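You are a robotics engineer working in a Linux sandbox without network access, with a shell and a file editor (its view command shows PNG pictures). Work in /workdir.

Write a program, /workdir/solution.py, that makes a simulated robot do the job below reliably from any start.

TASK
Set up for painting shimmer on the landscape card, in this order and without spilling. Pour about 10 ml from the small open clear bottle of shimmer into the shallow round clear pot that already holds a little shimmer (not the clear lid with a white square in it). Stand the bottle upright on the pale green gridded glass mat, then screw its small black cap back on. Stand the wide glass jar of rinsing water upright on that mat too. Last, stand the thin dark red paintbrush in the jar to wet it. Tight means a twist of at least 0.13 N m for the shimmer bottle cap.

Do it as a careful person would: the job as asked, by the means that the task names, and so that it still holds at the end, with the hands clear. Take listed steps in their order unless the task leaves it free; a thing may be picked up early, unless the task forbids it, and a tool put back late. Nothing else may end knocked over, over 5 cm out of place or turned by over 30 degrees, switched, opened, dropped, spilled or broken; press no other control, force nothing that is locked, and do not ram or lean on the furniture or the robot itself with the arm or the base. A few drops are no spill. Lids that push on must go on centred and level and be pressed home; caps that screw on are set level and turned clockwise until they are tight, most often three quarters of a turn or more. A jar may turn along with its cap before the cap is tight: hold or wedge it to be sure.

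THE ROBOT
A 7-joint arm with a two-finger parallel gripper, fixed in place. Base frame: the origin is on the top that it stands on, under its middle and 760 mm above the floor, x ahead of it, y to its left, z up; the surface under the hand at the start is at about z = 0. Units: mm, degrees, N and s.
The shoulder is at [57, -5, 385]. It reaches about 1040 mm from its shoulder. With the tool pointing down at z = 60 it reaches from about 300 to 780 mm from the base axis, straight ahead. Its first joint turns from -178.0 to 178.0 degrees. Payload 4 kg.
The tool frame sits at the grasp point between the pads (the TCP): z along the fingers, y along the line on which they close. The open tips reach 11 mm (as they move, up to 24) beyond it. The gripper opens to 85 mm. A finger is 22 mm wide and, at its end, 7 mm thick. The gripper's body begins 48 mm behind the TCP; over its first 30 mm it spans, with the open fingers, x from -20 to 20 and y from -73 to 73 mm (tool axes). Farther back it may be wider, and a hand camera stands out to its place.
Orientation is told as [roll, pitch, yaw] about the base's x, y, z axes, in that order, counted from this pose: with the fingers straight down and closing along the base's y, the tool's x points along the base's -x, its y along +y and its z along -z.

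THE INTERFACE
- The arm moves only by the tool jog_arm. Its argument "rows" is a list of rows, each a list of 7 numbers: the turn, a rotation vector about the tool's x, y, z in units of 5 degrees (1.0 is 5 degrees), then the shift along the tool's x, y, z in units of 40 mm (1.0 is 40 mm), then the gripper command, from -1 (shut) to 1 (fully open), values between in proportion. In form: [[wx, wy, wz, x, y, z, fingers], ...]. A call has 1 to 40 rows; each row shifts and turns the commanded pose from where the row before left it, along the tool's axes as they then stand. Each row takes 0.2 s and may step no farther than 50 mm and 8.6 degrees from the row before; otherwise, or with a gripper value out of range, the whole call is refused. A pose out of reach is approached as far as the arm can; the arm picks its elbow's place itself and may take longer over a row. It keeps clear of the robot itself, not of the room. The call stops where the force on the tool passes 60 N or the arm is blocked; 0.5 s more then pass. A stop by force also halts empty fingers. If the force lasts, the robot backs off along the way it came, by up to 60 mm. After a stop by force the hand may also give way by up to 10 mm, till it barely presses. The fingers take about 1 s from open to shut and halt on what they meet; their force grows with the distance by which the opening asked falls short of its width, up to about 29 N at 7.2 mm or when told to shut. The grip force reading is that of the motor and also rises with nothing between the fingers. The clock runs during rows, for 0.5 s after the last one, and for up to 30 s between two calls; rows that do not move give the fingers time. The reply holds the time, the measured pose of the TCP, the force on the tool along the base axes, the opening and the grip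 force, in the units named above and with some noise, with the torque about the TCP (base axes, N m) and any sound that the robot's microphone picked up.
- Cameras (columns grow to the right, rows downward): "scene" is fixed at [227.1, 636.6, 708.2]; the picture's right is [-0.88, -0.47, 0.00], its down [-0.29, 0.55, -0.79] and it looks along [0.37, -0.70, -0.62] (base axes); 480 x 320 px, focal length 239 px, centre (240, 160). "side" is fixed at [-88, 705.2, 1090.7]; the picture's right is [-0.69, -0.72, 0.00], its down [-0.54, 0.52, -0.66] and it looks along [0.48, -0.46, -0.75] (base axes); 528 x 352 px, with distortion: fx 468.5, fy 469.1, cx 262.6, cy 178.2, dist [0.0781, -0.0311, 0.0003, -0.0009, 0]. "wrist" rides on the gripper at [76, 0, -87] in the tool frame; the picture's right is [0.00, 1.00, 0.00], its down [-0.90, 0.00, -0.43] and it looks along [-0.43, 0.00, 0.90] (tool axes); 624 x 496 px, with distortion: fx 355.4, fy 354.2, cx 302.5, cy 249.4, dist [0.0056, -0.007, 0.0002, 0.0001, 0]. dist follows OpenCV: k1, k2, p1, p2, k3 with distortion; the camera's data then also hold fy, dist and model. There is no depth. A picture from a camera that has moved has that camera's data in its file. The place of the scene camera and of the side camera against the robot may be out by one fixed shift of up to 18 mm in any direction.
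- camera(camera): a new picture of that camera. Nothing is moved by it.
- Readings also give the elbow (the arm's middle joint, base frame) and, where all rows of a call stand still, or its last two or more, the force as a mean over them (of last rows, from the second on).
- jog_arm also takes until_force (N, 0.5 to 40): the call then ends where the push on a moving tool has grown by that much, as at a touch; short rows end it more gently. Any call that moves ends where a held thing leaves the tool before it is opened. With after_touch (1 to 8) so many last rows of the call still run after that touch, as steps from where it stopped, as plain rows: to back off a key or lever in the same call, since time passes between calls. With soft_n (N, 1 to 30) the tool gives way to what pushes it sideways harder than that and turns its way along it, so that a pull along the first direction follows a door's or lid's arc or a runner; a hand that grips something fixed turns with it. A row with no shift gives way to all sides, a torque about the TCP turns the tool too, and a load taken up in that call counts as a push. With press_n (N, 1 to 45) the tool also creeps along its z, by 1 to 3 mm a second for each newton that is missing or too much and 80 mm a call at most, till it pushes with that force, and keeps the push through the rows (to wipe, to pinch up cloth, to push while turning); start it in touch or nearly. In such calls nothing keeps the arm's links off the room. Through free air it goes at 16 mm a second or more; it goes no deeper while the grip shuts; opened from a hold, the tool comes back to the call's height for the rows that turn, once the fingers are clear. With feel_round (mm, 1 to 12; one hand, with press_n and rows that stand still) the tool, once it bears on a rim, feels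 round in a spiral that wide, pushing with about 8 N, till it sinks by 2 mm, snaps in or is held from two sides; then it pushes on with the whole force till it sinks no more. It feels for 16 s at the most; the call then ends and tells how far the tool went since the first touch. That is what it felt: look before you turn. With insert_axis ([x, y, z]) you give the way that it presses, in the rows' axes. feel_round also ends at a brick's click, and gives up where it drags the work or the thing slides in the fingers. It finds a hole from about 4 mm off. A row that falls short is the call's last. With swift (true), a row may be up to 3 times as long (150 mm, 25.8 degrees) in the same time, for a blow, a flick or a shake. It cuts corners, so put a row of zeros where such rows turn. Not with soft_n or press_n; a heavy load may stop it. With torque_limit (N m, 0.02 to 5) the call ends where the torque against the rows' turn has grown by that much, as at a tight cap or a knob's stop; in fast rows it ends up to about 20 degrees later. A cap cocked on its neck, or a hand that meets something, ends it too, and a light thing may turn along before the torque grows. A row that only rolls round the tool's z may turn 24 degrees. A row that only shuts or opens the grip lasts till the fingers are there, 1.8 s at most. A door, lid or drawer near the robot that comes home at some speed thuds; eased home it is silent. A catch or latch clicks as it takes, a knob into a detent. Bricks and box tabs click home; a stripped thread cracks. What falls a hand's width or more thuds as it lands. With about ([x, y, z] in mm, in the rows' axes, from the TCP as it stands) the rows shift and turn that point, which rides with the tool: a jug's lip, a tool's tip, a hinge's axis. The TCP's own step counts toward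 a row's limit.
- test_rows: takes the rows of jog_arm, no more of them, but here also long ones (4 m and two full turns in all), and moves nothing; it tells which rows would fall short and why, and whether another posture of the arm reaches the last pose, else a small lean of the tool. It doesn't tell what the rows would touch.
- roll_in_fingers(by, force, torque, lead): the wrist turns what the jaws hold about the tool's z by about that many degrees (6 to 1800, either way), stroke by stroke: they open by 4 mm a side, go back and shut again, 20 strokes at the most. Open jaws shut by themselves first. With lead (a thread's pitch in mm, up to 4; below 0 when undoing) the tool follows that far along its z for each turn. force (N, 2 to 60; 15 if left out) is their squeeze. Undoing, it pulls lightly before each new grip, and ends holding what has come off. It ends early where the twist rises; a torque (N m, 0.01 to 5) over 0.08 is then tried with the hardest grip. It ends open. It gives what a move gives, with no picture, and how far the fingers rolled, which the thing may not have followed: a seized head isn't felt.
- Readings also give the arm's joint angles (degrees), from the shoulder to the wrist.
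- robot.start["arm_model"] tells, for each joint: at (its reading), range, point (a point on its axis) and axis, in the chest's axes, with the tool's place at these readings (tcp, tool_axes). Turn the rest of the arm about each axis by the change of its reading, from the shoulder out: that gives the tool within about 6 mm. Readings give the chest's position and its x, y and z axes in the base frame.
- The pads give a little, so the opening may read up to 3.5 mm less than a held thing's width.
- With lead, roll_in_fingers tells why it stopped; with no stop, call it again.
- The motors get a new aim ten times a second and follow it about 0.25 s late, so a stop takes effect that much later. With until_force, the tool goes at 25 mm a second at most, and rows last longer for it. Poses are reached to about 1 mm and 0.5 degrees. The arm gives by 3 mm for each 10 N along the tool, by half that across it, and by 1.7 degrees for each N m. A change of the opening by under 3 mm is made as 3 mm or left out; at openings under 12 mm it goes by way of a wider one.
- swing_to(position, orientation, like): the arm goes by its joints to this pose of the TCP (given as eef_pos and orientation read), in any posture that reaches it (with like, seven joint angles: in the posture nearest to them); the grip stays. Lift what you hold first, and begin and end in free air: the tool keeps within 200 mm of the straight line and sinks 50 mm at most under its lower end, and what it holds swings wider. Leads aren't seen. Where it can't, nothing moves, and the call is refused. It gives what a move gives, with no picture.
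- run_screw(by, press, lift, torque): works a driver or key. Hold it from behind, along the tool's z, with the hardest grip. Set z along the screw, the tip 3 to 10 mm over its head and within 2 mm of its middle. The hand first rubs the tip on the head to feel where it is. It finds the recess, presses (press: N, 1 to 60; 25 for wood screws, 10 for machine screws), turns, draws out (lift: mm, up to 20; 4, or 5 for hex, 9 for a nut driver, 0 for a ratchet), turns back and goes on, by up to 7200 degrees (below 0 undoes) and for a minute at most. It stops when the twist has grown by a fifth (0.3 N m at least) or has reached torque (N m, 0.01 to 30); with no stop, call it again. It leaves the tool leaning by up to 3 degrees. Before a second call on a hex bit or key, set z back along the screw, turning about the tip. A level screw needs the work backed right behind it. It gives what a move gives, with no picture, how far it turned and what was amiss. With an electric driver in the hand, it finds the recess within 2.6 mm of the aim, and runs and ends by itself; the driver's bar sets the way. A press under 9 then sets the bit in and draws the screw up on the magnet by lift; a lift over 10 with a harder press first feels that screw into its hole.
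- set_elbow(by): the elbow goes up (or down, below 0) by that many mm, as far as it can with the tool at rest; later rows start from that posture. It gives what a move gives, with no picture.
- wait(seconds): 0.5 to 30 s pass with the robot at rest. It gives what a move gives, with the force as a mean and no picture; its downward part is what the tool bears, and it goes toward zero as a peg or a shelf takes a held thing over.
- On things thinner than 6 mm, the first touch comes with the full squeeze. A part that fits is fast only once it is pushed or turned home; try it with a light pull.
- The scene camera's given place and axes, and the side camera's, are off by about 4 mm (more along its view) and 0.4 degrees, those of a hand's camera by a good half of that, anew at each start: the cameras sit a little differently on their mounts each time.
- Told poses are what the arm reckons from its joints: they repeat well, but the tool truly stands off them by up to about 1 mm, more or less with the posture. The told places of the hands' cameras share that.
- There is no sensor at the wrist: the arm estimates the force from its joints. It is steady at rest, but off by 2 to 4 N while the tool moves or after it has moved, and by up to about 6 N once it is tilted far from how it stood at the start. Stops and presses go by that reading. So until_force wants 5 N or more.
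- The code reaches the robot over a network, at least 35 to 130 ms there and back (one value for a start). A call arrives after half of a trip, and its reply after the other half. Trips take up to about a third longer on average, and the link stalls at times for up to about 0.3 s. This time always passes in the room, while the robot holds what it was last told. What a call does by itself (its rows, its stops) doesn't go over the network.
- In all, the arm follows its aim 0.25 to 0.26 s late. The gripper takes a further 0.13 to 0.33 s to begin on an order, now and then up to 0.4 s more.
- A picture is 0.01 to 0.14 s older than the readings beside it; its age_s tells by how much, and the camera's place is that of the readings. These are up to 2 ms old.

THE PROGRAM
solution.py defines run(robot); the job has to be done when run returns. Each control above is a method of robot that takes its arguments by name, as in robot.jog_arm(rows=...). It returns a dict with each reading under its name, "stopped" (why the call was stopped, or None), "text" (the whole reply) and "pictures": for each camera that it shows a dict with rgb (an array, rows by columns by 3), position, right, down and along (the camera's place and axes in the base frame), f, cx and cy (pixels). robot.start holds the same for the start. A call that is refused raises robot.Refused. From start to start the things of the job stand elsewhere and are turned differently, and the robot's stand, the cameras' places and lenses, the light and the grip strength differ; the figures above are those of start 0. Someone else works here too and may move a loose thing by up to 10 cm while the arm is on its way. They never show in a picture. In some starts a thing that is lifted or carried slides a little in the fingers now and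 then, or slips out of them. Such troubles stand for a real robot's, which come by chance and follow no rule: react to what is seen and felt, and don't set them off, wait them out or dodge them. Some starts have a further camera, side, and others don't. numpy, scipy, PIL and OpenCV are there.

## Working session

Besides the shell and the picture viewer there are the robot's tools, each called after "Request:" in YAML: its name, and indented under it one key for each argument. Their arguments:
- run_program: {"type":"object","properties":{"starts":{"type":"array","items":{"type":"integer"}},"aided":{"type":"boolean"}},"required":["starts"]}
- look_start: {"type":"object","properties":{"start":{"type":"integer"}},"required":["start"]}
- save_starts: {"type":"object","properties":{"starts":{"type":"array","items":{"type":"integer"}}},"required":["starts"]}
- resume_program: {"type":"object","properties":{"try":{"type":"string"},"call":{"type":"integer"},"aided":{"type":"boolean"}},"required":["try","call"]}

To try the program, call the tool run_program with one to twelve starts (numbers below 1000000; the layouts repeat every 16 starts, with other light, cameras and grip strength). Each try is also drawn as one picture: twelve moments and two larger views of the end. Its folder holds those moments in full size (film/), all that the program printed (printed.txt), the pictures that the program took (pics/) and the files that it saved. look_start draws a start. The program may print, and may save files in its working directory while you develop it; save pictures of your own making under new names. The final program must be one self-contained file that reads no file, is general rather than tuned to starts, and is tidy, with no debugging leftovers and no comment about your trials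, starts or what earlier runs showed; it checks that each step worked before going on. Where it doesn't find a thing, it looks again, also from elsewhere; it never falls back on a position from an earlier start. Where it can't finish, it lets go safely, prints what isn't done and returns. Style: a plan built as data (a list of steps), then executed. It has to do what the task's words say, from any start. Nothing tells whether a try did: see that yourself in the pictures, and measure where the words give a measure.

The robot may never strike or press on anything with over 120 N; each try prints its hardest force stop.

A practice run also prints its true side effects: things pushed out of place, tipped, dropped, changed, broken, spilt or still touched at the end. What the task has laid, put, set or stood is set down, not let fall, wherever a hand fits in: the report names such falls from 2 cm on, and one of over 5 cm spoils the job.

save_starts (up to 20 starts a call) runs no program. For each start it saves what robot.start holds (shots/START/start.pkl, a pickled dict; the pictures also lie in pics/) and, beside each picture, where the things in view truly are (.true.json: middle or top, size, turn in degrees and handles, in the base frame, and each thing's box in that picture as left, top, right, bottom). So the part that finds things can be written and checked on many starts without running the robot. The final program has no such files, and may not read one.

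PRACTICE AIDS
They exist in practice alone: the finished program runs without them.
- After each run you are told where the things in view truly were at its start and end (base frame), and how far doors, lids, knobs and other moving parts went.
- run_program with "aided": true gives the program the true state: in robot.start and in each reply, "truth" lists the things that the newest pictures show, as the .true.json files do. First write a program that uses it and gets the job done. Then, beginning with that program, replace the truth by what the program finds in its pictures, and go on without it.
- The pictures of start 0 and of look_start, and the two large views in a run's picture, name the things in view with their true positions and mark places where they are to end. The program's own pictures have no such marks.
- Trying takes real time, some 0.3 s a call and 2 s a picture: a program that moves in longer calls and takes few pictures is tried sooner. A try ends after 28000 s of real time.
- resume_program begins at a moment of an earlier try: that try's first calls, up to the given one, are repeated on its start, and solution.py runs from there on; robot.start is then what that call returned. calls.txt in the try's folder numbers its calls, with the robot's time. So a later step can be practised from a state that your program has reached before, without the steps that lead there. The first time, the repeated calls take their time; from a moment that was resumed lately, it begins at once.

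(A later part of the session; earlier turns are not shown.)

```bash
cd /workdir; cat src/0_head.py src/a_geometry.py; cat src/d_pilot.py
```

```text
import contextlib
import functools
import itertools
from dataclasses import dataclass

import cv2
import numpy as np
from scipy import ndimage, optimize
from scipy.spatial.transform import Rotation


# ---------------------------------------------------------------- geometry

UP = np.array([0.0, 0.0, 1.0])
FINGERS_DOWN = np.diag([-1.0, 1.0, -1.0])


class Trouble(Exception):
    """A step cannot be finished."""


class Setback(Trouble):
    """Something went amiss that a fresh attempt at the step may mend."""


def unit(v):
    return v / np.linalg.norm(v, axis=-1, keepdims=True)


def turn(vector):
    """Rotation matrix of a rotation vector in degrees."""
    return Rotation.from_rotvec(vector, degrees=True).as_matrix()


def along(heading):
    """Level unit vector(s) of a heading in degrees."""
    a = np.radians(heading)
    return np.stack([np.cos(a), np.sin(a), np.zeros_like(a)], -1)


def heading_of(v):
    return np.degrees(np.arctan2(v[1], v[0]))


def wrap(angle):
    return (angle + 180.0) % 360.0 - 180.0


def at_height(point, z):
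    return np.array([point[0], point[1], z], float)


def apart(a, b):
    """Level distance between points."""
    return np.linalg.norm(np.asarray(a)[..., :2] - np.asarray(b)[..., :2], axis=-1)


def frame(origin, axes=np.eye(3)):
    pose = np.eye(4)
    pose[:3, :3], pose[:3, 3] = axes, origin
    return pose


def shifted(pose, shift):
    return frame(pose[:3, 3] + shift, pose[:3, :3])


def backed(pose, distance):
    """The pose drawn back along the fingers."""
    return shifted(pose, -distance * pose[:3, 2])


def raised(pose, z):
    """The pose lifted to at least this height."""
    return shifted(pose, max(0.0, z - pose[2, 3]) * UP)


def placed(pose, points):
    return np.asarray(points) @ pose[:3, :3].T + pose[:3, 3]


def hand_pose(point, heading, lean=0.0):
    """Fingers lean from straight down towards the heading; the camera is on the heading's side."""
    ahead, a = along(heading), np.radians(lean)
    z = ahead * np.sin(a) - UP * np.cos(a)
    x = ahead * np.cos(a) + UP * np.sin(a)
    return frame(point, np.column_stack([x, np.cross(z, x), z]))


def change(start, stop):
    """The shift, and the rotation vector in degrees, from one pose to another."""
    spin = Rotation.from_matrix(stop[:3, :3] @ start[:3, :3].T).as_rotvec(degrees=True)
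    return np.array([stop[:3, 3] - start[:3, 3], spin])


def between(start, stop, parts):
    """The pose(s) so far along from one pose to another."""
    shift, spin = change(start, stop)
    parts = np.asarray(parts)[..., None]
    poses = np.zeros(parts.shape[:-1] + (4, 4)) + np.eye(4)
    poses[..., :3, :3], poses[..., :3, 3] = turn(parts * spin) @ start[:3, :3], start[:3, 3] + parts * shift
    return poses


def route(start, stops, step=40.0, swivel=8.0):
    """Evenly spaced poses from start (left out) through the stops."""
    legs = []
    for begin, end in zip([start, *stops], stops):
        distance, angle = np.linalg.norm(change(begin, end), axis=1)
        count = max(1, int(np.ceil(max(distance / step, angle / swivel))))
        legs.append(between(begin, end, np.arange(1, count + 1) / count))
    return np.concatenate(legs)


def fingertip(gap):
    """How far the tips reach beyond the TCP at this opening."""
    return float(np.interp(gap, [0, 20, 37, 60, 72, 85], [24, 24, 22.5, 19, 16, 11]))


def hand_boxes(gap):
    """The hand as boxes (x, y and z ranges) in the tool frame; the first four are the fingers."""
    tip, half = fingertip(gap), gap / 2
    boxes = [[(-11, 11), sorted((s * half, s * (half + 13))), (tip - 38, tip)] for s in (-1, 1)]
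    boxes += [[(-16, 16), sorted((s * half, s * (half + 31))), (tip - 62, tip - 38)] for s in (-1, 1)]
    wide = 61 + 0.15 * gap
    return np.array(boxes + [
        [(-20, 20), (-wide, wide), (-100, -48)],
        [(-36, 36), (-36, 36), (-320, -100)],
        [(-57, -33), (-17, 17), (-123, -85)],
        [(36, 98), (-15, 15), (-125, -84)],
        [(35, 81), (-48, 48), (-169, -139)],
    ], float)


@functools.lru_cache(maxsize=None)
def hand_points(gap):
    """Points on the surface of the hand, in the tool frame."""
    points = []
    for box in hand_boxes(gap):
        spacing = 7 if box[2, 1] > -80 else 16
        ticks = [np.linspace(lo, hi, int((hi - lo) // spacing) + 2) for lo, hi in box]
        grid = np.stack(np.meshgrid(*ticks), -1).reshape(-1, 3)
        points.append(grid[((grid == box[:, 0]) | (grid == box[:, 1])).any(1)])
    return np.concatenate(points)


# ---------------------------------------------------------------- the arm

JOINT_STIFFNESS, LINK_RADIUS, CEILING = 1e6, 55.0, 510.0
MAST_BEARING = 112.0


class Chain:
    """Kinematics for many postures at once. Like the arm, it follows a path with the least joint motion."""

    def __init__(self, start):
        model = start["arm_model"]
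        chest = frame(start["chest position"], np.array(start["chest axes"]).T)
        self.zero = np.array(model["at"])
        self.limits = np.array(model["range"])
        self.limits[0, 1] = MAST_BEARING
        self.points = placed(chest, model["point"])
        self.axes = unit(np.array(model["axis"]) @ chest[:3, :3].T)
        self.tool = chest @ frame(model["tcp"], np.array(model["tool_axes"]).T)
        self.foot = at_height(self.points[0], 0.0)
        self.lane = None

    def headroom(self, points):
        """Room above these points. Off the lane that leads from the robot to its work, a lamp may hang low."""
        if self.lane is None:
            return np.full(points.shape[:-1], np.inf)
        nearest = self.foot + np.clip((points - self.foot) @ self.lane / (self.lane @ self.lane), 0, 1)[..., None] * self.lane
        return CEILING + 2 * np.maximum(380 - apart(points, nearest), 0) - points[..., 2]

    def forward(self, q):
        """Tool axes, TCP, and each joint's point and axis."""
        angles = np.radians(q - self.zero)
        spin, shift = np.tile(np.eye(3), (len(q), 1, 1)), np.zeros((len(q), 3))
        points, axes = [], []
        for point, axis, a in zip(self.points, self.axes, angles.T[:, :, None, None]):
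            points.append(spin @ point + shift)
            axes.append(spin @ axis)
            cross = np.cross(np.eye(3), axis)
            spin = spin @ (np.eye(3) + np.sin(a) * cross + (1 - np.cos(a)) * (cross @ cross))
            shift = points[-1] - spin @ point
        return spin @ self.tool[:3, :3], spin @ self.tool[:3, 3] + shift, np.stack(points, 1), np.stack(axes, 1)

    def step(self, q, goal):
        """One Newton step towards the goal: new postures, the miss before it in mm, and the joints' points."""
        spin, tcp, points, axes = self.forward(q)
        twist = Rotation.from_matrix(goal[:3, :3] @ spin.transpose(0, 2, 1)).as_rotvec()
        error = np.hstack([goal[:3, 3] - tcp, 300 * twist])
        jac = np.concatenate([np.cross(axes, tcp[:, None] - points), 300 * axes], 2)
        move = jac @ np.linalg.solve(jac.transpose(0, 2, 1) @ jac + 25 * np.eye(6), error[..., None])
        move = np.degrees(move[..., 0])
        move *= np.minimum(1, 30 / (np.abs(move).max(1, keepdims=True) + 1e-9))
        return q + move, np.linalg.norm(error, axis=1), points

    def give(self, q):
        """The shift and the rotation vector (degrees) by which the tool yields to a newton from below."""
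        _, tcp, points, axes = self.forward(q[None])
        levers = np.cross(axes[0], tcp[0] - points[0])
        angles = levers[:, 2] / JOINT_STIFFNESS
        return np.array([angles @ levers, np.degrees(angles @ axes[0])])

    def room(self, q, points):
        """Degrees to spare before a joint's end, a singular posture, or a forearm that is too low or too high."""
        ends = (np.minimum(q - self.limits[:, 0], self.limits[:, 1] - q) * [1, 1, 1, 2.5, 1, 1, 1]).min(1)
        forearm = np.linspace(points[:, 3], points[:, 5], 4)
        height = np.minimum(points[:, 3, 2] - 230, self.headroom(forearm).min(0) - LINK_RADIUS + 30)
        return np.min([ends, np.abs(q[:, 5]) - 12, q[:, 3] - 10, q[:, 1] - 2, height / 4], 0)

    def postures(self, pose):
        """Postures that reach the pose, with the elbow swung to either side and the wrist either way round."""
        bearing = heading_of(pose[:3, 3] - self.foot)
        q = np.array([[bearing + 0.42 * swing, 35 + 0.3 * abs(swing), swing, 85, 0, 60, 0]
                      for swing in np.arange(-105.0, 106.0, 15.0)])
        spin, _, _, axes = self.forward(q)
        forearm, want = -axes[:, 4], pose[:3, 2]
        hinge = np.cross(forearm, want)
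        q[:, 4] += np.degrees(np.arctan2((np.cross(axes[:, 5], hinge) * axes[:, 4]).sum(1), (axes[:, 5] * hinge).sum(1)))
        q[:, 5] = np.degrees(np.arccos(np.clip(forearm @ want, -1, 1)))
        spin, _, _, axes = self.forward(q)
        q[:, 6] += np.degrees(np.arctan2((np.cross(spin[:, :, 0], pose[:3, 0]) * axes[:, 6]).sum(1), spin[:, :, 0] @ pose[:3, 0]))
        for _ in range(14):
            q, miss, _ = self.step(q, pose)
        q = q[miss < 1]
        return wrap(np.vstack([q, q * [1, 1, 1, 1, 1, -1, 1] + [0, 0, 0, 0, 180, 0, 180]]))

    def follow(self, q, path, need=0.0):
        """Where each posture ends up along the path, and the least room that it has on the way."""
        q, room = np.array(q, float), np.full(len(q), np.inf)
        for goal in path:
            live = room > need
            if not live.any():
                break
            near, _, _ = self.step(q[live], goal)
            near, miss, points = self.step(near, goal)
            smooth = (miss < 15) & (np.abs(near - q[live]).max(1) < 30)
            room[live] = np.minimum(room[live], np.where(smooth, self.room(near, points), -90))
            q[live] = near
        return q, room


class Arm:
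    """The robot's controls, in terms of tool poses in the base frame. Rows count from `aim`, the commanded pose."""

    def __init__(self, robot):
        self.robot = robot
        self.reading = robot.start
        self.chain = Chain(robot.start)
        self.opening = robot.start["finger_gap"]
        self.aim, self.bearing_down = self.pose, 0.0

    @property
    def pose(self):
        axes = Rotation.from_euler("xyz", self.reading["orientation"], degrees=True).as_matrix()
        return frame(self.reading["eef_pos"], axes @ FINGERS_DOWN)

    @property
    def joints(self):
        return np.array(self.reading["joint angles"])

    @property
    def gap(self):
        return self.reading["finger_gap"]

    @property
    def fingers(self):
        return float(np.clip(self.opening / 42.5 - 1, -1, 1))

    def rows(self, path):
        rows, last = [], self.aim
        for pose in path:
            shift, spin = change(last, pose) @ last[:3, :3]
            rows.append([*(spin / 5).tolist(), *(shift / 40).tolist(), self.fingers])
            last = pose
        return rows

    def jog(self, path, **options):
        """Runs a path; gives the reason if it was stopped."""
        for first in range(0, len(path), 40):
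            part = path[first:first + 40]
            self.reading = self.robot.jog_arm(rows=self.rows(part), **options)
            arrived = not self.reading["stopped"] and self.off(part[-1])[0] < 4 and self.off(part[-1])[1] < 3
            self.aim = between(part[-1], self.pose, 0.25) if arrived else self.pose
            if not arrived:
                break
        return self.reading["stopped"]

    def off(self, pose):
        """Distance and angle from the tool to a pose."""
        return np.linalg.norm(change(self.pose, pose), axis=1)

    def move(self, *stops, step=40.0, swivel=8.0):
        """Moves through free air and checks that the tool arrived."""
        stopped = self.jog(route(self.aim, stops, step, swivel))
        distance, angle = self.off(stops[-1])
        if stopped or distance > 6 or angle > 4:
            raise Setback(f"the arm did not get through ({stopped or 'out of reach'})")

    def feel(self, pose, force=6.0):
        """Goes slowly towards a pose; tells whether it met something on the way."""
        return bool(self.jog(route(self.aim, [pose], 3.0), until_force=force))

    def press(self, force, twist=0.0, rate=6.0):
        """Bears down with a force, making up for the arm's sideways give, and then twists clockwise."""
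        shift, spin = (self.bearing_down - force) * self.chain.give(self.joints) * [1, 1, 0] @ self.pose[:3, :3]
        fingers, strokes = self.fingers, int(np.ceil(twist / rate))
        rows = 2 * [[*(spin / 10).tolist(), *(shift / 80).tolist(), fingers]] + 4 * [[0, 0, 0, 0, 0, 0, fingers]]
        rows += strokes * [[0, 0, twist / max(strokes, 1) / 5, 0, 0, 0, fingers]]
        self.reading = self.robot.jog_arm(rows=rows, press_n=force)
        self.aim, self.bearing_down = self.pose, force

    def ease(self):
        """Takes the weight off after a press."""
        self.press(1)
        self.bearing_down = 0.0

    def wind_up(self):
        """Turns the hand anticlockwise as far as the wrist allows."""
        spare = self.chain.limits[6, 1] - 8 - self.joints[6]
        self.move(*(self.aim @ frame(np.zeros(3), turn(-spare * part * UP)) for part in (1 / 3, 2 / 3, 1)))

    def swing(self, pose, posture):
        """Changes to another posture; tells whether the robot found a way."""
        angles = Rotation.from_matrix(pose[:3, :3] @ FINGERS_DOWN).as_euler("xyz", degrees=True)
        try:
            self.reading = self.robot.swing_to(position=pose[:3, 3].tolist(), orientation=angles.tolist(),
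                                               like=posture.tolist())
        except self.robot.Refused:
            return False
        arrived = not self.reading["stopped"] and self.off(pose)[0] < 4
        self.aim = between(pose, self.pose, 0.5) if arrived else self.pose
        return arrived

    def grip(self, opening):
        self.opening = opening
        self.jog([self.aim])

    def wait(self, seconds):
        self.reading = self.robot.wait(seconds=seconds)
# ---------------------------------------------------------------- getting about

CRUISE = 170.0
WRIST_TO_TCP = 310.0
ROOM, MARGIN = 8.0, 4.0


class Pilot:
    """Takes the hand from place to place, changing the arm's posture in free air where that is needed."""

    def __init__(self, arm, things):
        self.arm, self.chain, self.things = arm, arm.chain, things
        self.desk, self.refused = None, []

    @property
    def bearing(self):
        return heading_of(self.arm.pose[:3, 3] - self.chain.foot if self.chain.lane is None else self.chain.lane)

    def clearance(self, poses, gap, without=None, load=None):
        """How near the hand, with the points of a load, comes to anything at each of these poses."""
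        points = hand_points(round(gap)) if load is None else np.vstack([hand_points(round(gap)), load])
        poses = np.asarray(poses)
        points = points @ poses[:, :3, :3].transpose(0, 2, 1) + poses[:, None, :3, 3]
        headroom = np.minimum(self.chain.headroom(points[:, ::9]).min(1), 40.0)
        if self.desk is None:
            return headroom
        others = [thing for thing in self.things if thing is not without and thing.foot is not None]
        return np.minimum(headroom, self.desk.clearance(points, others))

    def passable(self, path, gap, need, without=None, load=None):
        """Whether a path keeps this clearance, or gains it as it leaves a tight start."""
        clearance, places = self.clearance(path, gap, without, load), np.asarray(path)[:, :3, 3]
        gained = clearance[0] - CELL + np.linalg.norm(places - places[0], axis=1) / 8
        return bool((clearance >= np.minimum(need, gained)).all())

    def hub(self, pose):
        """The same attitude with the wrist drawn in and up, where the hand can swing freely."""
        out, reach = along(self.bearing), WRIST_TO_TCP * pose[:3, 2]
        wrist = self.chain.foot + (380 + 0.8 * max(0.0, -reach @ out)) * out + 560 * UP
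        return frame(wrist + reach, pose[:3, :3])

    def over(self, pose):
        """A pose at cruising height from which to come down to this one, drawn back if a wall is near."""
        choices = [raised(backed(pose, back), CRUISE) for back in (0, 40, 80)]
        return next((high for high in choices if self.clearance([high], 85) > 2 * MARGIN), pose)

    def way(self, goal, rate=None, direct=False):
        """A way to the goal as its stops and the postures, the best first, of which to take one first; or None.

        `rate` tells how much room postures at the goal have for what is to follow.
        """
        def rated(q, start, stops):
            path = route(start, stops)
            q, room = self.chain.follow(q, path, ROOM)
            live = room > ROOM
            if not live.any() or not self.passable([start, *path], 85, MARGIN):
                return np.zeros(len(q))
            if rate:
                room[live] = np.minimum(room[live], rate(q[live]))
            return room

        here, hub = self.arm.pose, self.hub(goal)
        stops = [self.over(here), self.over(goal), goal]
        if rated(self.arm.joints[None], here, stops)[0] > ROOM:
            return stops, []
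        if direct:
            return None
        postures = self.chain.postures(hub)
        room = rated(postures, hub, stops[1:])
        merit = np.minimum(room, 25) - np.abs(postures - self.arm.joints).max(1) / 60 - np.abs(postures[:, 2]) / 25
        postures = [postures[k] for k in np.argsort(-merit)
                    if room[k] > ROOM and all(np.abs(postures[k] - other).max() > 20 for other in self.refused)]
        return (stops[1:], postures) if postures else None

    def take(self, way):
        stops, postures = way
        if postures:
            self.change_posture(self.hub(stops[-1]), postures)
        self.arm.move(*stops)

    def change_posture(self, hub, postures):
        """Draws the hand in and swings to one of the postures, by way of a plain one if no direct way is found."""
        arm = self.arm
        arm.jog(route(arm.aim, [self.over(arm.pose), self.hub(arm.pose)]))
        plain = self.hub(hand_pose(np.zeros(3), self.bearing))
        detours = sorted(self.chain.postures(plain), key=lambda q: abs(q[2]))[:2]
        for detour in [None, *detours]:
            if (detour is None or arm.swing(plain, detour)) and any(arm.swing(hub, posture) for posture in postures[:8]):
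                return
        self.refused += postures[:8]
        raise Setback("the arm found no way to change its posture")

    def visit(self, goals, direct=False):
        """Goes to the first of these poses that can be reached, by preference without a change of posture."""
        goals = [goal for goal in goals if self.clearance([goal], 85) > 3 * MARGIN]
        for plain in (True,) if direct else (True, False):
            for goal in goals:
                way = self.way(goal, direct=plain)
                if way:
                    self.take(way)
                    return True
        return False
```

```bash
cd /workdir; cat src/b_shots.py src/c_desk.py
```

```text
# ---------------------------------------------------------------- pictures

MAT_SIDE, MAT_TOP = 356.0, 5.0
LENS = np.array([76.0, 0.0, -87.0])
LENS_TILT = 25.4


def lattice(centre, half, cell, z=0.0):
    """A level square grid of points; rows run along y and columns along x."""
    ticks = cell * np.arange(-round(half / cell), round(half / cell) + 1)
    x, y = np.meshgrid(centre[0] + ticks, centre[1] + ticks)
    return np.dstack([x, y, np.full_like(x, z)])


def blurred(image, sigma):
    return cv2.GaussianBlur(np.asarray(image, np.float32), (0, 0), sigma)


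def disc(radius):
    return cv2.getStructuringElement(cv2.MORPH_ELLIPSE, (2 * round(radius) + 1,) * 2)


class Shot:
    """A picture with its camera. `tones` holds log brightness, green over red, and green over blue."""

    def __init__(self, picture, tool=None, gap=None):
        self.rgb = np.ascontiguousarray(picture["rgb"])
        self.told = frame(picture["position"], np.column_stack([picture[k] for k in ("right", "down", "along")]))
        if tool is not None:
            self.told[:3, 3] = placed(tool, LENS)
        self.camera, self.tool = self.told, tool
        self.focal = np.array([picture["f"], picture.get("fy", picture["f"])])
        self.middle = np.array([picture["cx"], picture["cy"]])
        self.dist = np.array(picture.get("dist", np.zeros(5)), float)
        red, green, blue = np.log(self.rgb.astype(np.float32) + 6).transpose(2, 0, 1)
        self.tones = np.dstack([(red + green + blue) / 3, green - red, green - blue])
        self.clear = np.ones(self.rgb.shape[:2], np.uint8)
        if tool is not None:
            for box in hand_boxes(gap)[:5]:
                self.hide(placed(tool, np.stack(np.meshgrid(*(box + [-3, 3])), -1).reshape(-1, 3)))

    @property
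    def eye(self):
        return self.camera[:3, 3]

    def hide(self, points):
        """Leaves out the part of the picture that these points enclose."""
        seen = (points - self.eye) @ self.camera[:3, :3]
        pixels = seen[:, :2] / np.maximum(seen[:, 2:], 2.0) * self.focal + self.middle
        cv2.fillConvexPoly(self.clear, cv2.convexHull(pixels.astype(np.int32)), 0)

    def sight(self, pixel):
        """The line of sight through a pixel, in the camera's axes."""
        bent = (np.asarray(pixel) - self.middle) / self.focal
        return unit(np.r_[cv2.undistortPoints(bent.reshape(1, 1, 2), np.eye(3), self.dist).ravel(), 1.0])

    def project(self, points):
        seen = (points - self.eye) @ self.camera[:3, :3]
        x, y = np.moveaxis(seen[..., :2] / np.maximum(seen[..., 2:], 1e-3), -1, 0)
        rr = np.minimum(x * x + y * y, 3.0)
        k1, k2, p1, p2, k3 = self.dist
        gain = 1 + rr * (k1 + rr * (k2 + rr * k3))
        bent = np.stack([x * gain + 2 * p1 * x * y + p2 * (rr + 2 * x * x),
                         y * gain + 2 * p2 * x * y + p1 * (rr + 2 * y * y)], -1)
        return np.where((rr < 3.0)[..., None], bent * self.focal + self.middle, -99.0)

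    def sample(self, points, image=None):
        """The tones (or another image) at a 2D array of points, and which of them are in view."""
        pixels = self.project(points).astype(np.float32)
        values = cv2.remap(self.tones if image is None else image, pixels, None, cv2.INTER_LINEAR,
                           borderMode=cv2.BORDER_REPLICATE)
        return values, cv2.remap(self.clear, pixels, None, cv2.INTER_NEAREST) > 0


@dataclass
class Mat:
    centre: np.ndarray
    heading: float

    def inside(self, points):
        """How far points lie within the mat's outline (below 0 outside)."""
        local = (np.asarray(points) - self.centre) @ turn(self.heading * UP)
        return MAT_SIDE / 2 - np.abs(local[..., :2]).max(-1)

    def floor(self, point):
        """Height of the surface under a point."""
        return MAT_TOP if self.inside(point) > 0 else 0.0


def find_mat(shots, around, reach):
    """The pale square on the dark desk, or None."""
    cell = 5.0
    grid = lattice(around, reach, cell, MAT_TOP)
    slopes, count = np.zeros(grid.shape[:2] + (2,), np.float32), np.zeros(grid.shape[:2], np.float32)
    for shot in shots:
        tones, seen = shot.sample(grid)
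        seen = cv2.erode(seen.astype(np.uint8), disc(3))
        slope = np.dstack(np.gradient(blurred(tones[..., 0], 2.0))[::-1])
        slopes += seen[..., None] * slope / (np.linalg.norm(slope, axis=2, keepdims=True) + 0.06)
        count += seen
    slopes /= np.maximum(count, 1)[..., None]
    half = int(0.72 * MAT_SIDE / cell)
    run = np.linspace(-0.45, 0.45, 64)[:, None] * MAT_SIDE
    best, found = 0.25, None
    for heading in np.arange(0.0, 90.0, 2.0):
        kernel = np.zeros((2 * half + 1, 2 * half + 1, 2), np.float32)
        for side in heading + np.arange(0, 360, 90):
            edge = np.rint((along(side) * MAT_SIDE / 2 + run * along(side + 90)) / cell).astype(int) + half
            np.add.at(kernel, (edge[:, 1], edge[:, 0]), -along(side)[:2] / (4 * len(run)))
        score = sum(cv2.filter2D(slopes[..., k], -1, kernel[..., k], borderType=cv2.BORDER_CONSTANT) for k in (0, 1))
        if score.max() > best:
            best, found = score.max(), Mat(grid.reshape(-1, 3)[score.argmax()], heading)
    return found


def viewing_poses(target, azimuth, slant, distance):
    """The two hand poses that show the target, clear of the fingers, from this far off along this line of sight."""
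    eye = target - distance * (along(azimuth) * np.sin(np.radians(slant)) - UP * np.cos(np.radians(slant)))
    poses = [hand_pose(eye, azimuth + 180, LENS_TILT / 2 - slant), hand_pose(eye, azimuth, LENS_TILT / 2 + slant)]
    return [pose @ frame(-LENS) for pose in poses]


def feature_crossings(shots):
    """A function of the camera mount's correction: by how much the sight lines to matched features miss each other."""
    sift = cv2.SIFT_create(1200, contrastThreshold=0.02, enable_precise_upscale=True)
    sights, looks = [], []
    for shot in shots:
        features, look = sift.detectAndCompute(cv2.cvtColor(shot.rgb, cv2.COLOR_RGB2GRAY), shot.clear)
        sights.append([shot.sight(feature.pt) for feature in features])
        looks.append(look)
    matches = [(i, j, sights[i][best.queryIdx], sights[j][best.trainIdx])
               for i, j in itertools.combinations([k for k, seen in enumerate(sights) if len(seen) > 1], 2)
               if np.linalg.norm(shots[i].eye - shots[j].eye) > 60
               for best, second in cv2.BFMatcher().knnMatch(looks[i], looks[j], k=2)
               if best.distance < 0.7 * second.distance]
    if len(matches) < 30:
        return lambda mount: np.zeros(1)
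    first, second, first_sight, second_sight = map(np.array, zip(*matches))
    told = np.array([shot.told for shot in shots])

    def crossings(mount):
        cameras = told @ mount
        a = np.einsum("nij,nj->ni", cameras[first, :3, :3], first_sight)
        b = np.einsum("nij,nj->ni", cameras[second, :3, :3], second_sight)
        base, normal = cameras[second, :3, 3] - cameras[first, :3, 3], np.cross(a, b)
        depth = (np.cross(base, b) * normal).sum(1) / (normal * normal).sum(1)
        return (base * unit(normal)).sum(1), cameras[first, 2, 3] + depth * a[:, 2]

    miss, height = crossings(np.eye(4))
    sound = (np.abs(miss) < 15) & (height > -20) & (height < 100)
    _, pair, counts = np.unique(first * len(shots) + second, return_inverse=True, return_counts=True)
    DEBUG.append((crossings, sound))
    return lambda mount: (crossings(mount)[0] / np.sqrt(counts[pair] + 8))[sound]


HAND_EDGES = (((-10.8, 42.55, 5.0), (-10.8, 42.55, -20.0)), ((6.0, 42.55, 10.8), (-6.0, 42.55, 10.8)),
              ((5.0, 57.4, -16.0), (5.0, 57.4, -9.0)), ((5.0, 67.5, -31.6), (5.0, 64.5, -30.6)))


def camera_mount(shots):
    """The correction to the wrist camera's told place that suits the open hand's outline and the desk's features."""
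    crossings, lens = feature_crossings(shots), shots[0]
    image = blurred(np.mean([np.minimum(shot.tones[..., 0], 4.5) for shot in shots], 0), 0.8)
    ends = np.array(HAND_EDGES)
    ends = np.concatenate([ends, ends[:, ::-1] * [1, -1, 1]])
    points = placed(lens.tool, np.linspace(ends[:, 0], ends[:, 1], 8, axis=1))

    def mount(fix):
        return frame(fix[:3], turn(fix[3:]))

    def pixels(fix):
        lens.camera = lens.told @ mount(fix)
        return lens.project(points)

    fix = np.zeros(6)
    for reach in (24, 8, 3):
        start, ticks = pixels(fix), np.arange(-reach, reach, 0.1)
        normals = unit(start[:, -1:] - start[:, :1])[..., ::-1] * [-1, 1]
        lines = (start[:, :, None] + ticks[:, None] * normals[:, :, None]).reshape(-1, len(ticks), 2).astype(np.float32)
        slope = ndimage.gaussian_filter1d(cv2.remap(image, lines, None, cv2.INTER_LINEAR, borderMode=cv2.BORDER_REPLICATE), 6, order=1)
        offsets, sharp = ticks[slope.argmax(1)].reshape(start.shape[:2]), slope.max(1) > 0.006

        def misses(fix):
            outline = ((pixels(fix) - start) * normals).sum(2) - offsets
            return np.r_[outline.ravel()[sharp], crossings(mount(fix)), fix[:3] / 2.5, fix[3:] / 0.25]

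        fix = optimize.least_squares(misses, fix, loss="soft_l1").x
    DEBUG.append((((pixels(fix) - start) * normals).sum(2) - offsets, sharp, start + offsets[..., None] * normals))
    return mount(fix)
# ---------------------------------------------------------------- the desk and what stands on it

CELL = 4.0
LOW, TALLEST = 24.0, 112.0
STAND = np.array([[-115.0, -150.0, 0.0], [125.0, 220.0, 105.0]])


@dataclass(eq=False)
class Round:
    """An upright round thing. `foot` is the middle of its base; `taper` lists (height, radius) pairs.

    `shots` holds close pictures of it for as long as it has not been touched since.
    """
    name: str
    radius: float
    height: float
    looks: "Looks" = None
    taper: tuple = ()
    foot: np.ndarray = None
    heading: float = 0.0
    shots: list = None

    @property
    def pose(self):
        return frame(self.foot, turn(self.heading * UP))

    def radius_at(self, z):
        return np.interp(z, *zip((0, self.radius), *self.taper))

    def shell(self, margin=0.0):
        """Points on its surface, in its own frame."""
        ring = along(np.arange(0, 360, 15.0))
        return np.concatenate([(self.radius_at(z) + margin) * ring + z * UP for z in np.linspace(0, self.height + margin, 15)])

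    def distance(self, points):
        return np.maximum(apart(points, self.foot) - self.radius, points[..., 2] - self.foot[2] - self.height)


@dataclass(eq=False)
class Brush:
    """`foot` is its middle as it lies, and `heading` leads from the bristles to the end of the handle."""
    name: str
    radius: float
    length: float
    foot: np.ndarray = None
    heading: float = 0.0
    shots: list = None

    @property
    def pose(self):
        return frame(self.foot + self.radius * UP, turn(self.heading * UP))

    def shell(self, margin=0.0):
        line = np.linspace(-1, 1, 19)[:, None] * [self.length / 2 + margin, 0, 0]
        return np.concatenate([line + [0, side * (self.radius + margin), 0] for side in (-1, 1)])

    def distance(self, points):
        local = placed(np.linalg.inv(self.pose), points)
        local[..., 0] -= np.clip(local[..., 0], -self.length / 2, self.length / 2)
        return np.linalg.norm(local, axis=-1) - self.radius


class Desk:
    """The heights of what stands on the desk, and the desk's outline, beyond which there may be a wall."""

    def __init__(self, shots, mat, base):
        self.mat, self.base = mat, base
        self.grid = lattice(mat.centre, 680, CELL)
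        self.inside = mat.inside(self.grid)
        views = [shot.sample(self.grid) for shot in shots]
        self.mat_tone, self.desk_tone = (np.median(np.concatenate([tones[seen & where] for tones, seen in views]), 0)
                                         for where in (self.inside > 15, np.abs(self.inside + 80) < 60))
        self.views = []
        self.bare, self.seen = np.zeros((2, *self.inside.shape), bool)
        self.depth = self.covered = self.heights = self.air = None

    def cell(self, points):
        return (np.asarray(points)[..., :2] - self.grid[0, 0, :2]) / CELL

    def index(self, points):
        """The rows and columns of the cells under these points."""
        return tuple(np.moveaxis(np.clip(np.rint(self.cell(points)).astype(int), 0, len(self.grid) - 1), -1, 0)[::-1])

    def lookup(self, layer, points):
        return layer[self.index(points)]

    def add(self, shot, things):
        """Notes where a picture shows the bare desk or mat, and what the things of the job hide in it."""
        tones, seen = shot.sample(self.grid, blurred(shot.tones, 1.5))
        from_desk, from_mat = tones - self.desk_tone, tones - self.mat_tone
        desk = (np.abs(from_desk[..., 1]) < 0.06) & (np.abs(from_desk[..., 2]) < 0.07)
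        mat = (from_mat[..., 1] > -0.04) & (np.abs(from_mat[..., 2]) < 0.06)
        bare = ndimage.binary_opening(np.where(self.inside > -12, mat, desk) & seen, disc(1))
        explained = np.zeros(bare.shape, np.uint8)
        for thing in things:
            shell = placed(thing.pose, thing.shell(5))
            shadow = shot.eye + (shell - shot.eye) * shot.eye[2] / (shot.eye[2] - shell[:, 2:])
            cv2.fillConvexPoly(explained, cv2.convexHull(np.rint(self.cell(shadow)).astype(np.int32)), 1)
        self.views.append((shot.eye, bare, seen & ~bare & (explained == 0)))
        self.bare |= bare
        self.seen |= seen

    def carve(self):
        """Maps the space that no picture sees through. Where it hides no bare ground, it counts as low."""
        parts, _ = ndimage.label(ndimage.binary_opening(self.bare, disc(2)) | (self.inside > -20))
        reach = (parts == parts[self.inside > 0][0]) | (apart(self.grid, self.base) < 400)
        top = cv2.fillConvexPoly(np.zeros(reach.shape, np.uint8), cv2.convexHull(np.argwhere(reach.T).astype(np.int32)), 1)
        self.depth = CELL * (ndimage.distance_transform_edt(top) - ndimage.distance_transform_edt(top == 0))
        self.covered = ~self.bare & (self.depth > 0) & (np.any([hidden for *_, hidden in self.views], 0) | ~self.seen)
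        fringe = ndimage.binary_dilation(self.covered, disc(1))
        kinds = [(bare + 2 * ndimage.binary_erosion(hidden & ~fringe, disc(1))).astype(np.uint8) for _, bare, hidden in self.views]
        levels = np.arange(0.0, TALLEST + 40, CELL)
        heights, standing = np.zeros(top.shape), self.covered.copy()
        for z in levels[levels <= TALLEST]:
            behind = []
            for (eye, _, _), kind in zip(self.views, kinds):
                scale, (x, y) = eye[2] / (eye[2] - z), self.cell(eye)
                stretch = np.array([[scale, 0, x * (1 - scale)], [0, scale, y * (1 - scale)]])
                behind.append(cv2.warpAffine(kind, stretch, kind.shape, flags=cv2.INTER_NEAREST | cv2.WARP_INVERSE_MAP))
            behind = np.array(behind)
            standing &= ~(behind == 1).any(0)
            heights[standing & ((behind == 2).any(0) | ((z <= LOW) & (self.inside < -12)))] = z
        self.heights = ndimage.grey_opening(heights, 2)
        self.air = CELL * ndimage.distance_transform_edt(self.heights[..., None] < np.maximum(levels, 1)) - CELL / 2

    def clearance(self, points, things):
        """How near each row of points comes to the wall, the robot's stand, the clutter and the things."""
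        z = points[..., 2]
        gaps = np.min([self.lookup(self.depth, points) - 4 - np.maximum(z - 60, 0) / 4,
                       np.maximum(STAND[0] - points, points - STAND[1]).max(-1), apart(points, self.base) - 110], 0)
        low = z < TALLEST + 36
        air = self.air[(*self.index(points[low]), np.maximum(z[low] / CELL, 0).astype(int))]
        gaps[low] = np.min([gaps[low], air, *(thing.distance(points[low]) for thing in things)], 0)
        return np.minimum(gaps.min(-1), 40.0)
```

```bash
cd /workdir; cat src/e_spot.py; cat dev.py
```

```text
# ---------------------------------------------------------------- telling the things in pictures
#
# The desk and the mat are both green, and the things of the job are not. An edge of a round thing is
# (radius, height, from, to, sign): an arc on either hand, in degrees from the side that faces the camera
# (90 is the outline's flank), across which the picture gets greener outwards (sign 1) or inwards (-1).


def flanks(radius, low, high):
    return [(radius, z, 88, 88, 1) for z in np.arange(low, high, 2.5)]


@dataclass
class Looks:
    """`face` is the inner radius, outer radius and height of a ring that shows `tone`, counted from the desk's, give or take `spread`."""
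    edges: tuple
    face: tuple
    tone: tuple
    spread: tuple
    least: float


BOTTLE = Looks(((18.3, 0, 0, 85, 1), (18.6, 42, 95, 130, 1), *flanks(18.8, 2, 45)),
               (0, 10, 24), (0.9, -0.15, -0.03), (0.7, 0.06, 0.09), 0.62)
CAP = Looks(((13.2, 13, 90, 180, 1), (13.0, 4, 0, 90, 1)), (0, 8, 14), (-0.25, -0.16, -0.07), (0.5, 0.07, 0.08), 0.55)
POT = Looks(((33.0, 3, 0, 90, 1), (31.6, 16, 90, 180, 1)), (24, 31, 10), (0.7, -0.12, 0.02), (0.5, 0.035, 0.04), 0.45)
JAR = Looks(((32.8, 72, 90, 180, 1), (33.6, 66, 0, 90, 1), (29.3, 71, 0, 180, -1), (34.7, 2, 0, 85, 1)),
            (0, 20, 35), (0.35, -0.09, -0.02), (1.5, 0.1, 0.1), 0.38)


def contour(edges, eye):
    """Points on the edges as seen from an eye in the thing's frame, and the directions in which they get greener.

    Points of the left and the right side alternate.
    """
    points, normals = [], []
    for radius, z, first, last, sign in edges:
        flank = np.degrees(np.arccos(min(1.0, radius / np.hypot(*eye[:2]))))
        first, last = np.interp([first, last], [0, 90, 180], [0, flank, 180])
        count = 1 + int(radius * np.radians(last - first) / 2.5)
        arc = first + (last - first) * (np.arange(count) + 0.5) / count
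        outward = along(heading_of(eye) + np.outer(arc, [1, -1]).ravel())
        points.append(radius * outward + z * UP)
        normals.append(sign * outward)
    return np.concatenate(points), np.concatenate(normals)


def edge_steps(shot, edges, pose, shifts, width):
    """How clearly a picture shows each edge point (about 1 at best) for each shift of the pose, and which are in view."""
    points, normals = contour(edges, placed(np.linalg.inv(pose), shot.eye))
    image = blurred(shot.tones, max(0.7, 0.5 * width * shot.focal[0] / np.linalg.norm(shot.eye - pose[:3, 3])))
    (inner, _), (outer, seen) = (shot.sample(placed(pose, points + side * width * normals) + shifts[:, None], image)
                                 for side in (-1, 1))
    brighter, greener, _ = np.moveaxis(outer - inner, 2, 0)
    on_mat = pose[2, 3] > MAT_TOP / 2
    step = greener / 0.04 + np.maximum(brighter, 0) / 0.25 if on_mat else greener / 0.07
    return seen * (np.tanh(step) + 0.25 * np.tanh(np.abs(brighter) / 0.3)), seen


def fit_edges(shots, edges, pose, axes, reach):
    """The pose, shifted along two axes by up to `reach`, that suits the pictures best; and how well both sides do."""
    shots = [shot for shot in shots if shot.sample(placed(pose, contour(edges, np.ones(3) * 99)[0])[None])[1].mean() > 0.2]
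    if not shots:
        return pose, 0.0
    for half, cell, width in ((reach, 1.5, 1.6), (2.0, 0.25, 0.8)):
        shifts = lattice((0, 0), half, cell)[..., :2].reshape(-1, 2) @ axes
        steps, seen = (np.hstack(parts) for parts in zip(*(edge_steps(shot, edges, pose, shifts, width) for shot in shots)))
        pose = shifted(pose, shifts[(steps.sum(1) / (seen.sum(1) + 10)).argmax()])
    total, count = 0.0, 0
    for shot in shots:
        steps, seen = (part.reshape(-1, 2) for part in edge_steps(shot, edges, pose, np.zeros((1, 3)), 1.6))
        total, count = total + steps[seen.all(1)].sum(0).min(), count + seen.all(1).sum()
    return pose, total / max(count, 0.5 * len(steps))


def arc_map(shots, edges, grid, cell):
    """How nearly the pictures show the arcs of a round thing that stands at each point of a grid."""
    total, weight = np.zeros((2, *grid.shape[:2]), np.float32)
    arcs = [edge for edge in edges if edge[3] > edge[2]]
    for shot, (radius, z, first, last, sign) in itertools.product(shots, arcs):
        green, seen = shot.sample(grid + z * UP, blurred(shot.tones[..., 1], 1.0))
        slope = sign * np.dstack(np.gradient(blurred(green, 0.8))[::-1])
        slope *= seen[..., None] / (np.linalg.norm(slope, axis=2, keepdims=True) + 0.012)
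        facing = np.degrees(np.arccos(np.clip((unit(slope + 1e-9) * unit((shot.eye - grid)[..., :2] + 1e-9)).sum(2), -1, 1)))
        slope[(facing < first - 10) | (facing > last + 10)] = 0
        offsets = lattice((0, 0), radius + cell, cell)[..., :2] + 1e-9
        ring = np.maximum(1 - np.abs(np.linalg.norm(offsets, axis=2) - radius) / cell, 0)
        total += sum(cv2.filter2D(slope[..., k], -1, ring * unit(offsets)[..., k]) for k in (0, 1))
        weight += cv2.filter2D(seen.astype(np.float32), -1, ring) * (last - first) / 180
    whole = sum(radius * (last - first) for radius, _, first, last, _ in arcs) * np.pi / 90 / cell
    return total / (weight + 0.5 * whole)


def tone_map(shots, looks, desk_tone, grid, cell):
    """How nearly the best picture shows the tone of a thing that stands at each point of a grid: 0 to 1."""
    inner, outer, z = looks.face
    radii = apart(lattice((0, 0), outer, cell), (0, 0))
    likeness, face = np.zeros(grid.shape[:2]), ((radii >= inner) & (radii <= outer)).astype(np.float32)
    for shot in shots:
        tones, seen = shot.sample(grid + z * UP, blurred(shot.tones, 1.0))
        count = cv2.filter2D(seen.astype(np.float32), -1, face)
        tones = cv2.filter2D(tones * seen[..., None], -1, face) / np.maximum(count, 1)[..., None]
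        unlike = (((tones - desk_tone - looks.tone) / looks.spread) ** 2).sum(2)
        likeness = np.maximum(likeness, np.exp(-unlike / 2) * (count > face.sum() / 2))
    return likeness


def find_round(shots, looks, desk, around, reach):
    """The foot of a thing with these looks within reach of a point, or None."""
    cell = 3.0
    grid = lattice(around, reach + 45, cell, MAT_TOP / 2)
    likeness = tone_map(shots, looks, desk.desk_tone, grid, cell)
    score = arc_map(shots, looks.edges, grid, cell) * likeness * (apart(grid, around) < reach)
    peaks = (score == ndimage.maximum_filter(score, 7)) & (score > 0.03)
    best, found = looks.least * (0.7 if reach < 10 else 1.0), None
    for _, place, like in sorted(zip(-score[peaks], grid[peaks].tolist(), likeness[peaks]))[:6]:
        pose, match = fit_edges(shots, looks.edges, frame(at_height(place, desk.mat.floor(place))), np.eye(3)[:2], 6)
        DEBUG.append((match, like, pose[:3, 3]))
        if match * like > best:
            best, found = match * like, pose[:3, 3]
    return found


DEBUG = []
RED_LENGTH, RED_MIDDLE = 142.0, 18.0
BOTTLE_RADIUS, BORE, LABEL_LINE = 18.5, 17.2, 40.5


def find_brush(shots, desk, around, reach, z):
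    """The middle of the dark red brush, lying at this height, and its heading from the bristles; or None."""
    cell = max(0.6, reach / 350)
    grid = lattice(around, reach + 110, cell, z)
    total, count = np.zeros((*grid.shape[:2], 4), np.float32), np.zeros((*grid.shape[:2], 1), np.float32)
    for shot in shots:
        tones, seen = shot.sample(grid)
        ridge = cv2.morphologyEx(blurred(tones[..., 1], 0.6 / cell), cv2.MORPH_BLACKHAT, disc(7 / cell))
        total += seen[..., None] * np.dstack([ridge, tones - desk.desk_tone])
        count += seen[..., None]
    ridge, _, green, yellow = np.moveaxis(total / np.maximum(count, 1), 2, 0)
    parts, _ = ndimage.label((ridge > 0.14) & (green < -0.25) & (yellow < 0.15), np.ones((3, 3)))
    for label, box in enumerate(ndimage.find_objects(parts), 1):
        inside = parts[box] == label
        if inside.sum() * cell ** 2 < 250:
            continue
        points, strength = grid[box][inside], ridge[box][inside]
        centre = np.average(points, 0, strength)
        axes = np.linalg.svd((points - centre) * strength[:, None], full_matrices=False)[2]
        run, across = ((points - centre) @ axes[:2].T).T
        middle = centre + (run.max() + run.min()) / 2 * axes[0]
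        if abs(np.ptp(run) - RED_LENGTH) < 10 and across.std() < 2.6 and apart(middle, around) < reach + RED_MIDDLE:
            ends = [ferrule_contrast(shots, middle + side * np.ptp(run) / 2 * axes[0], side * axes[0]) for side in (-1, 1)]
            DEBUG.append((np.ptp(run), across.std(), *ends, centre))
            handle = axes[0] * (1 if ends[0] > ends[1] else -1)
            return middle - RED_MIDDLE * handle, heading_of(handle)
    return None


def ferrule_contrast(shots, end, onward):
    """How clearly a grey ferrule and then dark bristles go on from an end of the red handle."""
    contrast = 0.0
    for first, last, tone, scale in ((3, 20, 1, 0.04), (25, 30, 0, 0.3)):
        line = end + np.arange(first, last, 0.5)[:, None] * onward
        strip = line + np.array([-4.5, -1.0, 0.0, 1.0, 4.5])[:, None, None] * np.cross(UP, onward)
        cuts = [tones[:, seen.all(0), tone] for tones, seen in (shot.sample(strip) for shot in shots)]
        dips = [np.minimum(cut[0], cut[4]) - cut[1:4].mean(0) for cut in cuts]
        contrast += np.tanh(np.median(np.concatenate([*dips, [0.0]])) / scale)
    return contrast


def liquid_level(shots, foot):
    """The height of the shimmer in the standing bottle, or None.

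    It is read where the pale surface meets the far wall, against the dark line round the top of the label.
    """
    heights, total = np.arange(8.0, 52.0, 0.1), 0.0
    for shot in shots:
        def wall(radius, zs):
            ring = radius * along(heading_of(foot - shot.eye) + np.linspace(-60, 60, 40))
            return shot.sample(foot + zs[:, None, None] * UP + ring, blurred(shot.tones, 0.7))[0]

        offsets = np.arange(-6.0, 6.0, 0.1)
        label = wall(-BOTTLE_RADIUS, LABEL_LINE + offsets)[..., 0]
        line = np.tanh((ndimage.grey_closing(label, (35, 1)) - label) / 0.25).mean(1) * np.exp(-offsets ** 2 / 18)
        tones = wall(BORE, heights + offsets[line.argmax()])
        tones[..., 0] = np.minimum(tones[..., 0], np.median(tones[:150, 10:30, 0]) + 0.15)
        brighter, greener, _ = np.moveaxis(20 * ndimage.gaussian_filter1d(tones, 8, 0, order=1), 2, 0)
        total += (np.tanh(np.maximum(-brighter, 0) / 0.25) + np.tanh(np.maximum(greener, 0) / 0.06) / 2).mean(1) / len(shots)
    peaks = (total == ndimage.maximum_filter1d(total, 41)) & (total > max(0.35, 0.7 * total.max()))
    if not peaks.any():
        return None
    return np.average(heights, weights=(np.abs(heights - heights[peaks][0]) < 2.5) * np.maximum(total - 0.7 * total[peaks][0], 0))


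def cap_slide(shot, pose):
    """By how much the held cap seems to lie beyond this pose along its x, going by its dark lower edge."""
    slides = np.arange(-9.0, 9.0, 0.1)
    points, normals = contour([(12.6, 0.8, 0, 60, 1)], placed(np.linalg.inv(pose), shot.eye))
    inner, outer = (shot.sample(placed(pose, points + slides[:, None, None] * [1, 0, 0] + side * normals),
                                blurred(shot.tones[..., 0], 1.0))[0] for side in (-0.4, 0.4))
    return slides[np.minimum(outer - inner, 1.0).mean(1).argmax()]


def turned_along(before, after, foot):
    """Whether the bottle's label has followed the camera round between two pictures, rather than stood still."""
    def likeness(*bearings):
        strips = []
        for shot, bearing in zip((before, after), bearings):
            wall = foot + np.arange(10.0, 42.0)[:, None, None] * UP + BOTTLE_RADIUS * along(bearing + np.arange(-40.0, 41.0))
            strip = shot.sample(wall)[0][..., 0]
            strip = np.tanh((blurred(strip, 2) - blurred(strip, 8)) / 0.1)
            strips.append(unit((strip - strip.mean(1, keepdims=True)).ravel()))
        return max(strips[0] @ np.roll(strips[1], shift) for shift in range(-8, 9))

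    first, second = (heading_of(shot.eye - foot) for shot in (before, after))
    middle = first + wrap(second - first) / 2
    DEBUG.append((likeness(first, second), likeness(middle, middle)))
    return likeness(first, second) > likeness(middle, middle)


def leans_in_jar(shots, desk, foot):
    """Whether all pictures show the red handle leaning out over the rim of the jar at this foot."""
    headings, leans = (grid.ravel() for grid in np.meshgrid(np.arange(0.0, 360.0, 3.0), np.radians(np.arange(24.0, 46.0, 2.0))))
    ways = along(headings) * np.sin(leans)[:, None] + UP * np.cos(leans)[:, None]
    lines = (foot + 29 * along(headings) + 75 * UP)[:, None] + np.arange(0.0, 70.0, 2.0)[:, None] * ways[:, None]
    red = [shot.sample(lines, cv2.erode(blurred(shot.tones[..., 1], 1.0), disc(3)))[0] < desk.desk_tone[1] - 0.3 for shot in shots]
    DEBUG.append(np.mean(red, 2).min(0).max())
    return np.mean(red, 2).min(0).max() > 0.7
"development helpers: loads src parts, logs calls, saves pictures"
import glob,pickle,time,sys,os
for _f in sorted(glob.glob('/workdir/src/*.py')): exec(compile(open(_f).read(),_f,'exec'),globals())
class Spy:
    def __init__(s,robot,verbose=True):
        s._r=robot; s.start=robot.start; s.Refused=robot.Refused; s.n=0; s.last=robot.start; s.verbose=verbose; s.tag=''; s.truth={}
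        s.note(robot.start)
    def note(s,l):
        s.now={t['name']:t for t in l.get('truth') or []}; s.truth.update(s.now)
    def __getattr__(s,name):
        def f(**k):
            try: l=getattr(s._r,name)(**k)
            except s.Refused as e: print('  REFUSED',name,np.round(k.get('like',[])),str(e)[:200]); raise
            s.n+=1; s.note(l)
            if name=='camera':
                c=k['camera']; pic=dict(l['pictures'][c]); pic.pop('rgb')
                pickle.dump(dict(pic=pic,reading={a:b for a,b in s.last.items() if a in('eef_pos','orientation','finger_gap','time','joint angles')},truth=l.get('truth'),tag=s.tag),open(f'{s.n:03d}_{c}.pkl','wb'))
                if s.verbose: print(f'#{s.n} camera {c} {s.tag}')
            elif 'eef_pos' in l:
                s.last=l
                extra=[x for x in l['text'].split('\n') if not x.startswith(('time','eef','orient','wrist_f','moment','finger_gap','grip_f','joint','elbow','chest'))]
                if s.verbose: print(f'#{s.n}',name,{a:b for a,b in k.items() if a not in('rows','position','orientation','like')} or '',len(k.get('rows',[])),'t',l['time'],l['eef_pos'],l['orientation'],'F',l['wrist_force'],'M',l['moment'],'gap',l['finger_gap'],l['grip_force'],'q',[round(x) for x in l['joint angles']],*extra)
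            elif s.verbose: print(f'#{s.n}',name,l['text'][:300])
            return l
        return f
    def pic(s,tag,cam='wrist'):
        s.tag=tag; l=s.camera(camera=cam); s.tag=''; return l
    def at(s,name):
        t=s.truth[name]; return np.array([*t['centre'][:2],t['foot_top_z'][0]],float)
    def show(s,*names):
        for n in names:
            t=s.truth.get(n); print('   TRUTH',n,t and (t['centre'],t['yaw'],t['tilt'],t['foot_top_z'],{k:v for k,v in t.items() if k not in('name','centre','size','yaw','tilt','foot_top_z')}))
def loadrun(d,cam='wrist'):
    out=[]
    pngs=sorted(glob.glob(f'{d}/pics/*_{cam}.png'),key=lambda f:int(os.path.basename(f).split('_')[0]))
    pk=sorted(glob.glob(f'{d}/*_{cam}.pkl')); pngs=pngs[len(pngs)-len(pk):]
    for f,png in zip(pk,pngs):
        x=pickle.load(open(f,'rb')); x['n']=int(os.path.basename(f).split('_')[0])
        x['pic']['rgb']=cv2.imread(png)[...,::-1].copy()
        r=x['reading']; x['pose']=frame(r['eef_pos'],Rotation.from_euler('xyz',r['orientation'],degrees=True).as_matrix()@FINGERS_DOWN)
        x['T']={t['name']:t for t in x['truth'] or []}
        out.append(x)
    return out

def sheet(d,tags,cols=3,z=1.0,crop=None,cam='wrist',out='/workdir/tmp/m.png',gam=1.0):
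    from mont import mont
    if os.path.exists(out): os.remove(out)
    L=loadrun(d,cam); ims=[]
    for t in tags:
        for x in L:
            if x['tag']==t or x['n']==t:
                i=x['pic']['rgb'][...,::-1]
                if crop: i=i[crop[1]:crop[3],crop[0]:crop[2]]
                i=cv2.resize((255*(i/255.)**gam).astype(np.uint8),None,fx=z,fy=z,interpolation=cv2.INTER_CUBIC if z>=1 else cv2.INTER_AREA)
                cv2.putText(i,f"{x['n']} {x['tag']}",(4,14),0,.5,(0,255,255)); ims.append(i)
    mont(ims,out,cols)
def crops(d,tags,name,half=45,out='/workdir/tmp/m.png',cols=4,px=440,gam=0.8,dz=0,show=True):
    "crops round a true thing, scaled alike"
    from cam0 import View as V
    from mont import mont
    ims=[]
    for x in loadrun(d) if isinstance(d,str) else d:
        if (tags is None or x['tag'] in tags or x['n'] in tags) and name in x['T']:
            v=V(x['pic']); c=np.array(x['T'][name]['centre'])+dz*UP; w=unit(c-v.o); rt=unit(np.cross(w,UP)) if abs(w[2])<.97 else v.A[0]; dn=np.cross(w,rt)
            a,b=np.meshgrid(np.linspace(-half,half,px),np.linspace(-half,half,px))
            i=(255*(v.sample(c+a[...,None]*rt+b[...,None]*dn)/255.)**gam).astype(np.uint8)[...,::-1].copy()
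            cv2.putText(i,f"{x['n']} {x['tag']}",(4,14),0,.5,(0,255,255)); ims.append(i)
    if show: mont(ims,out,cols)
    return ims
```

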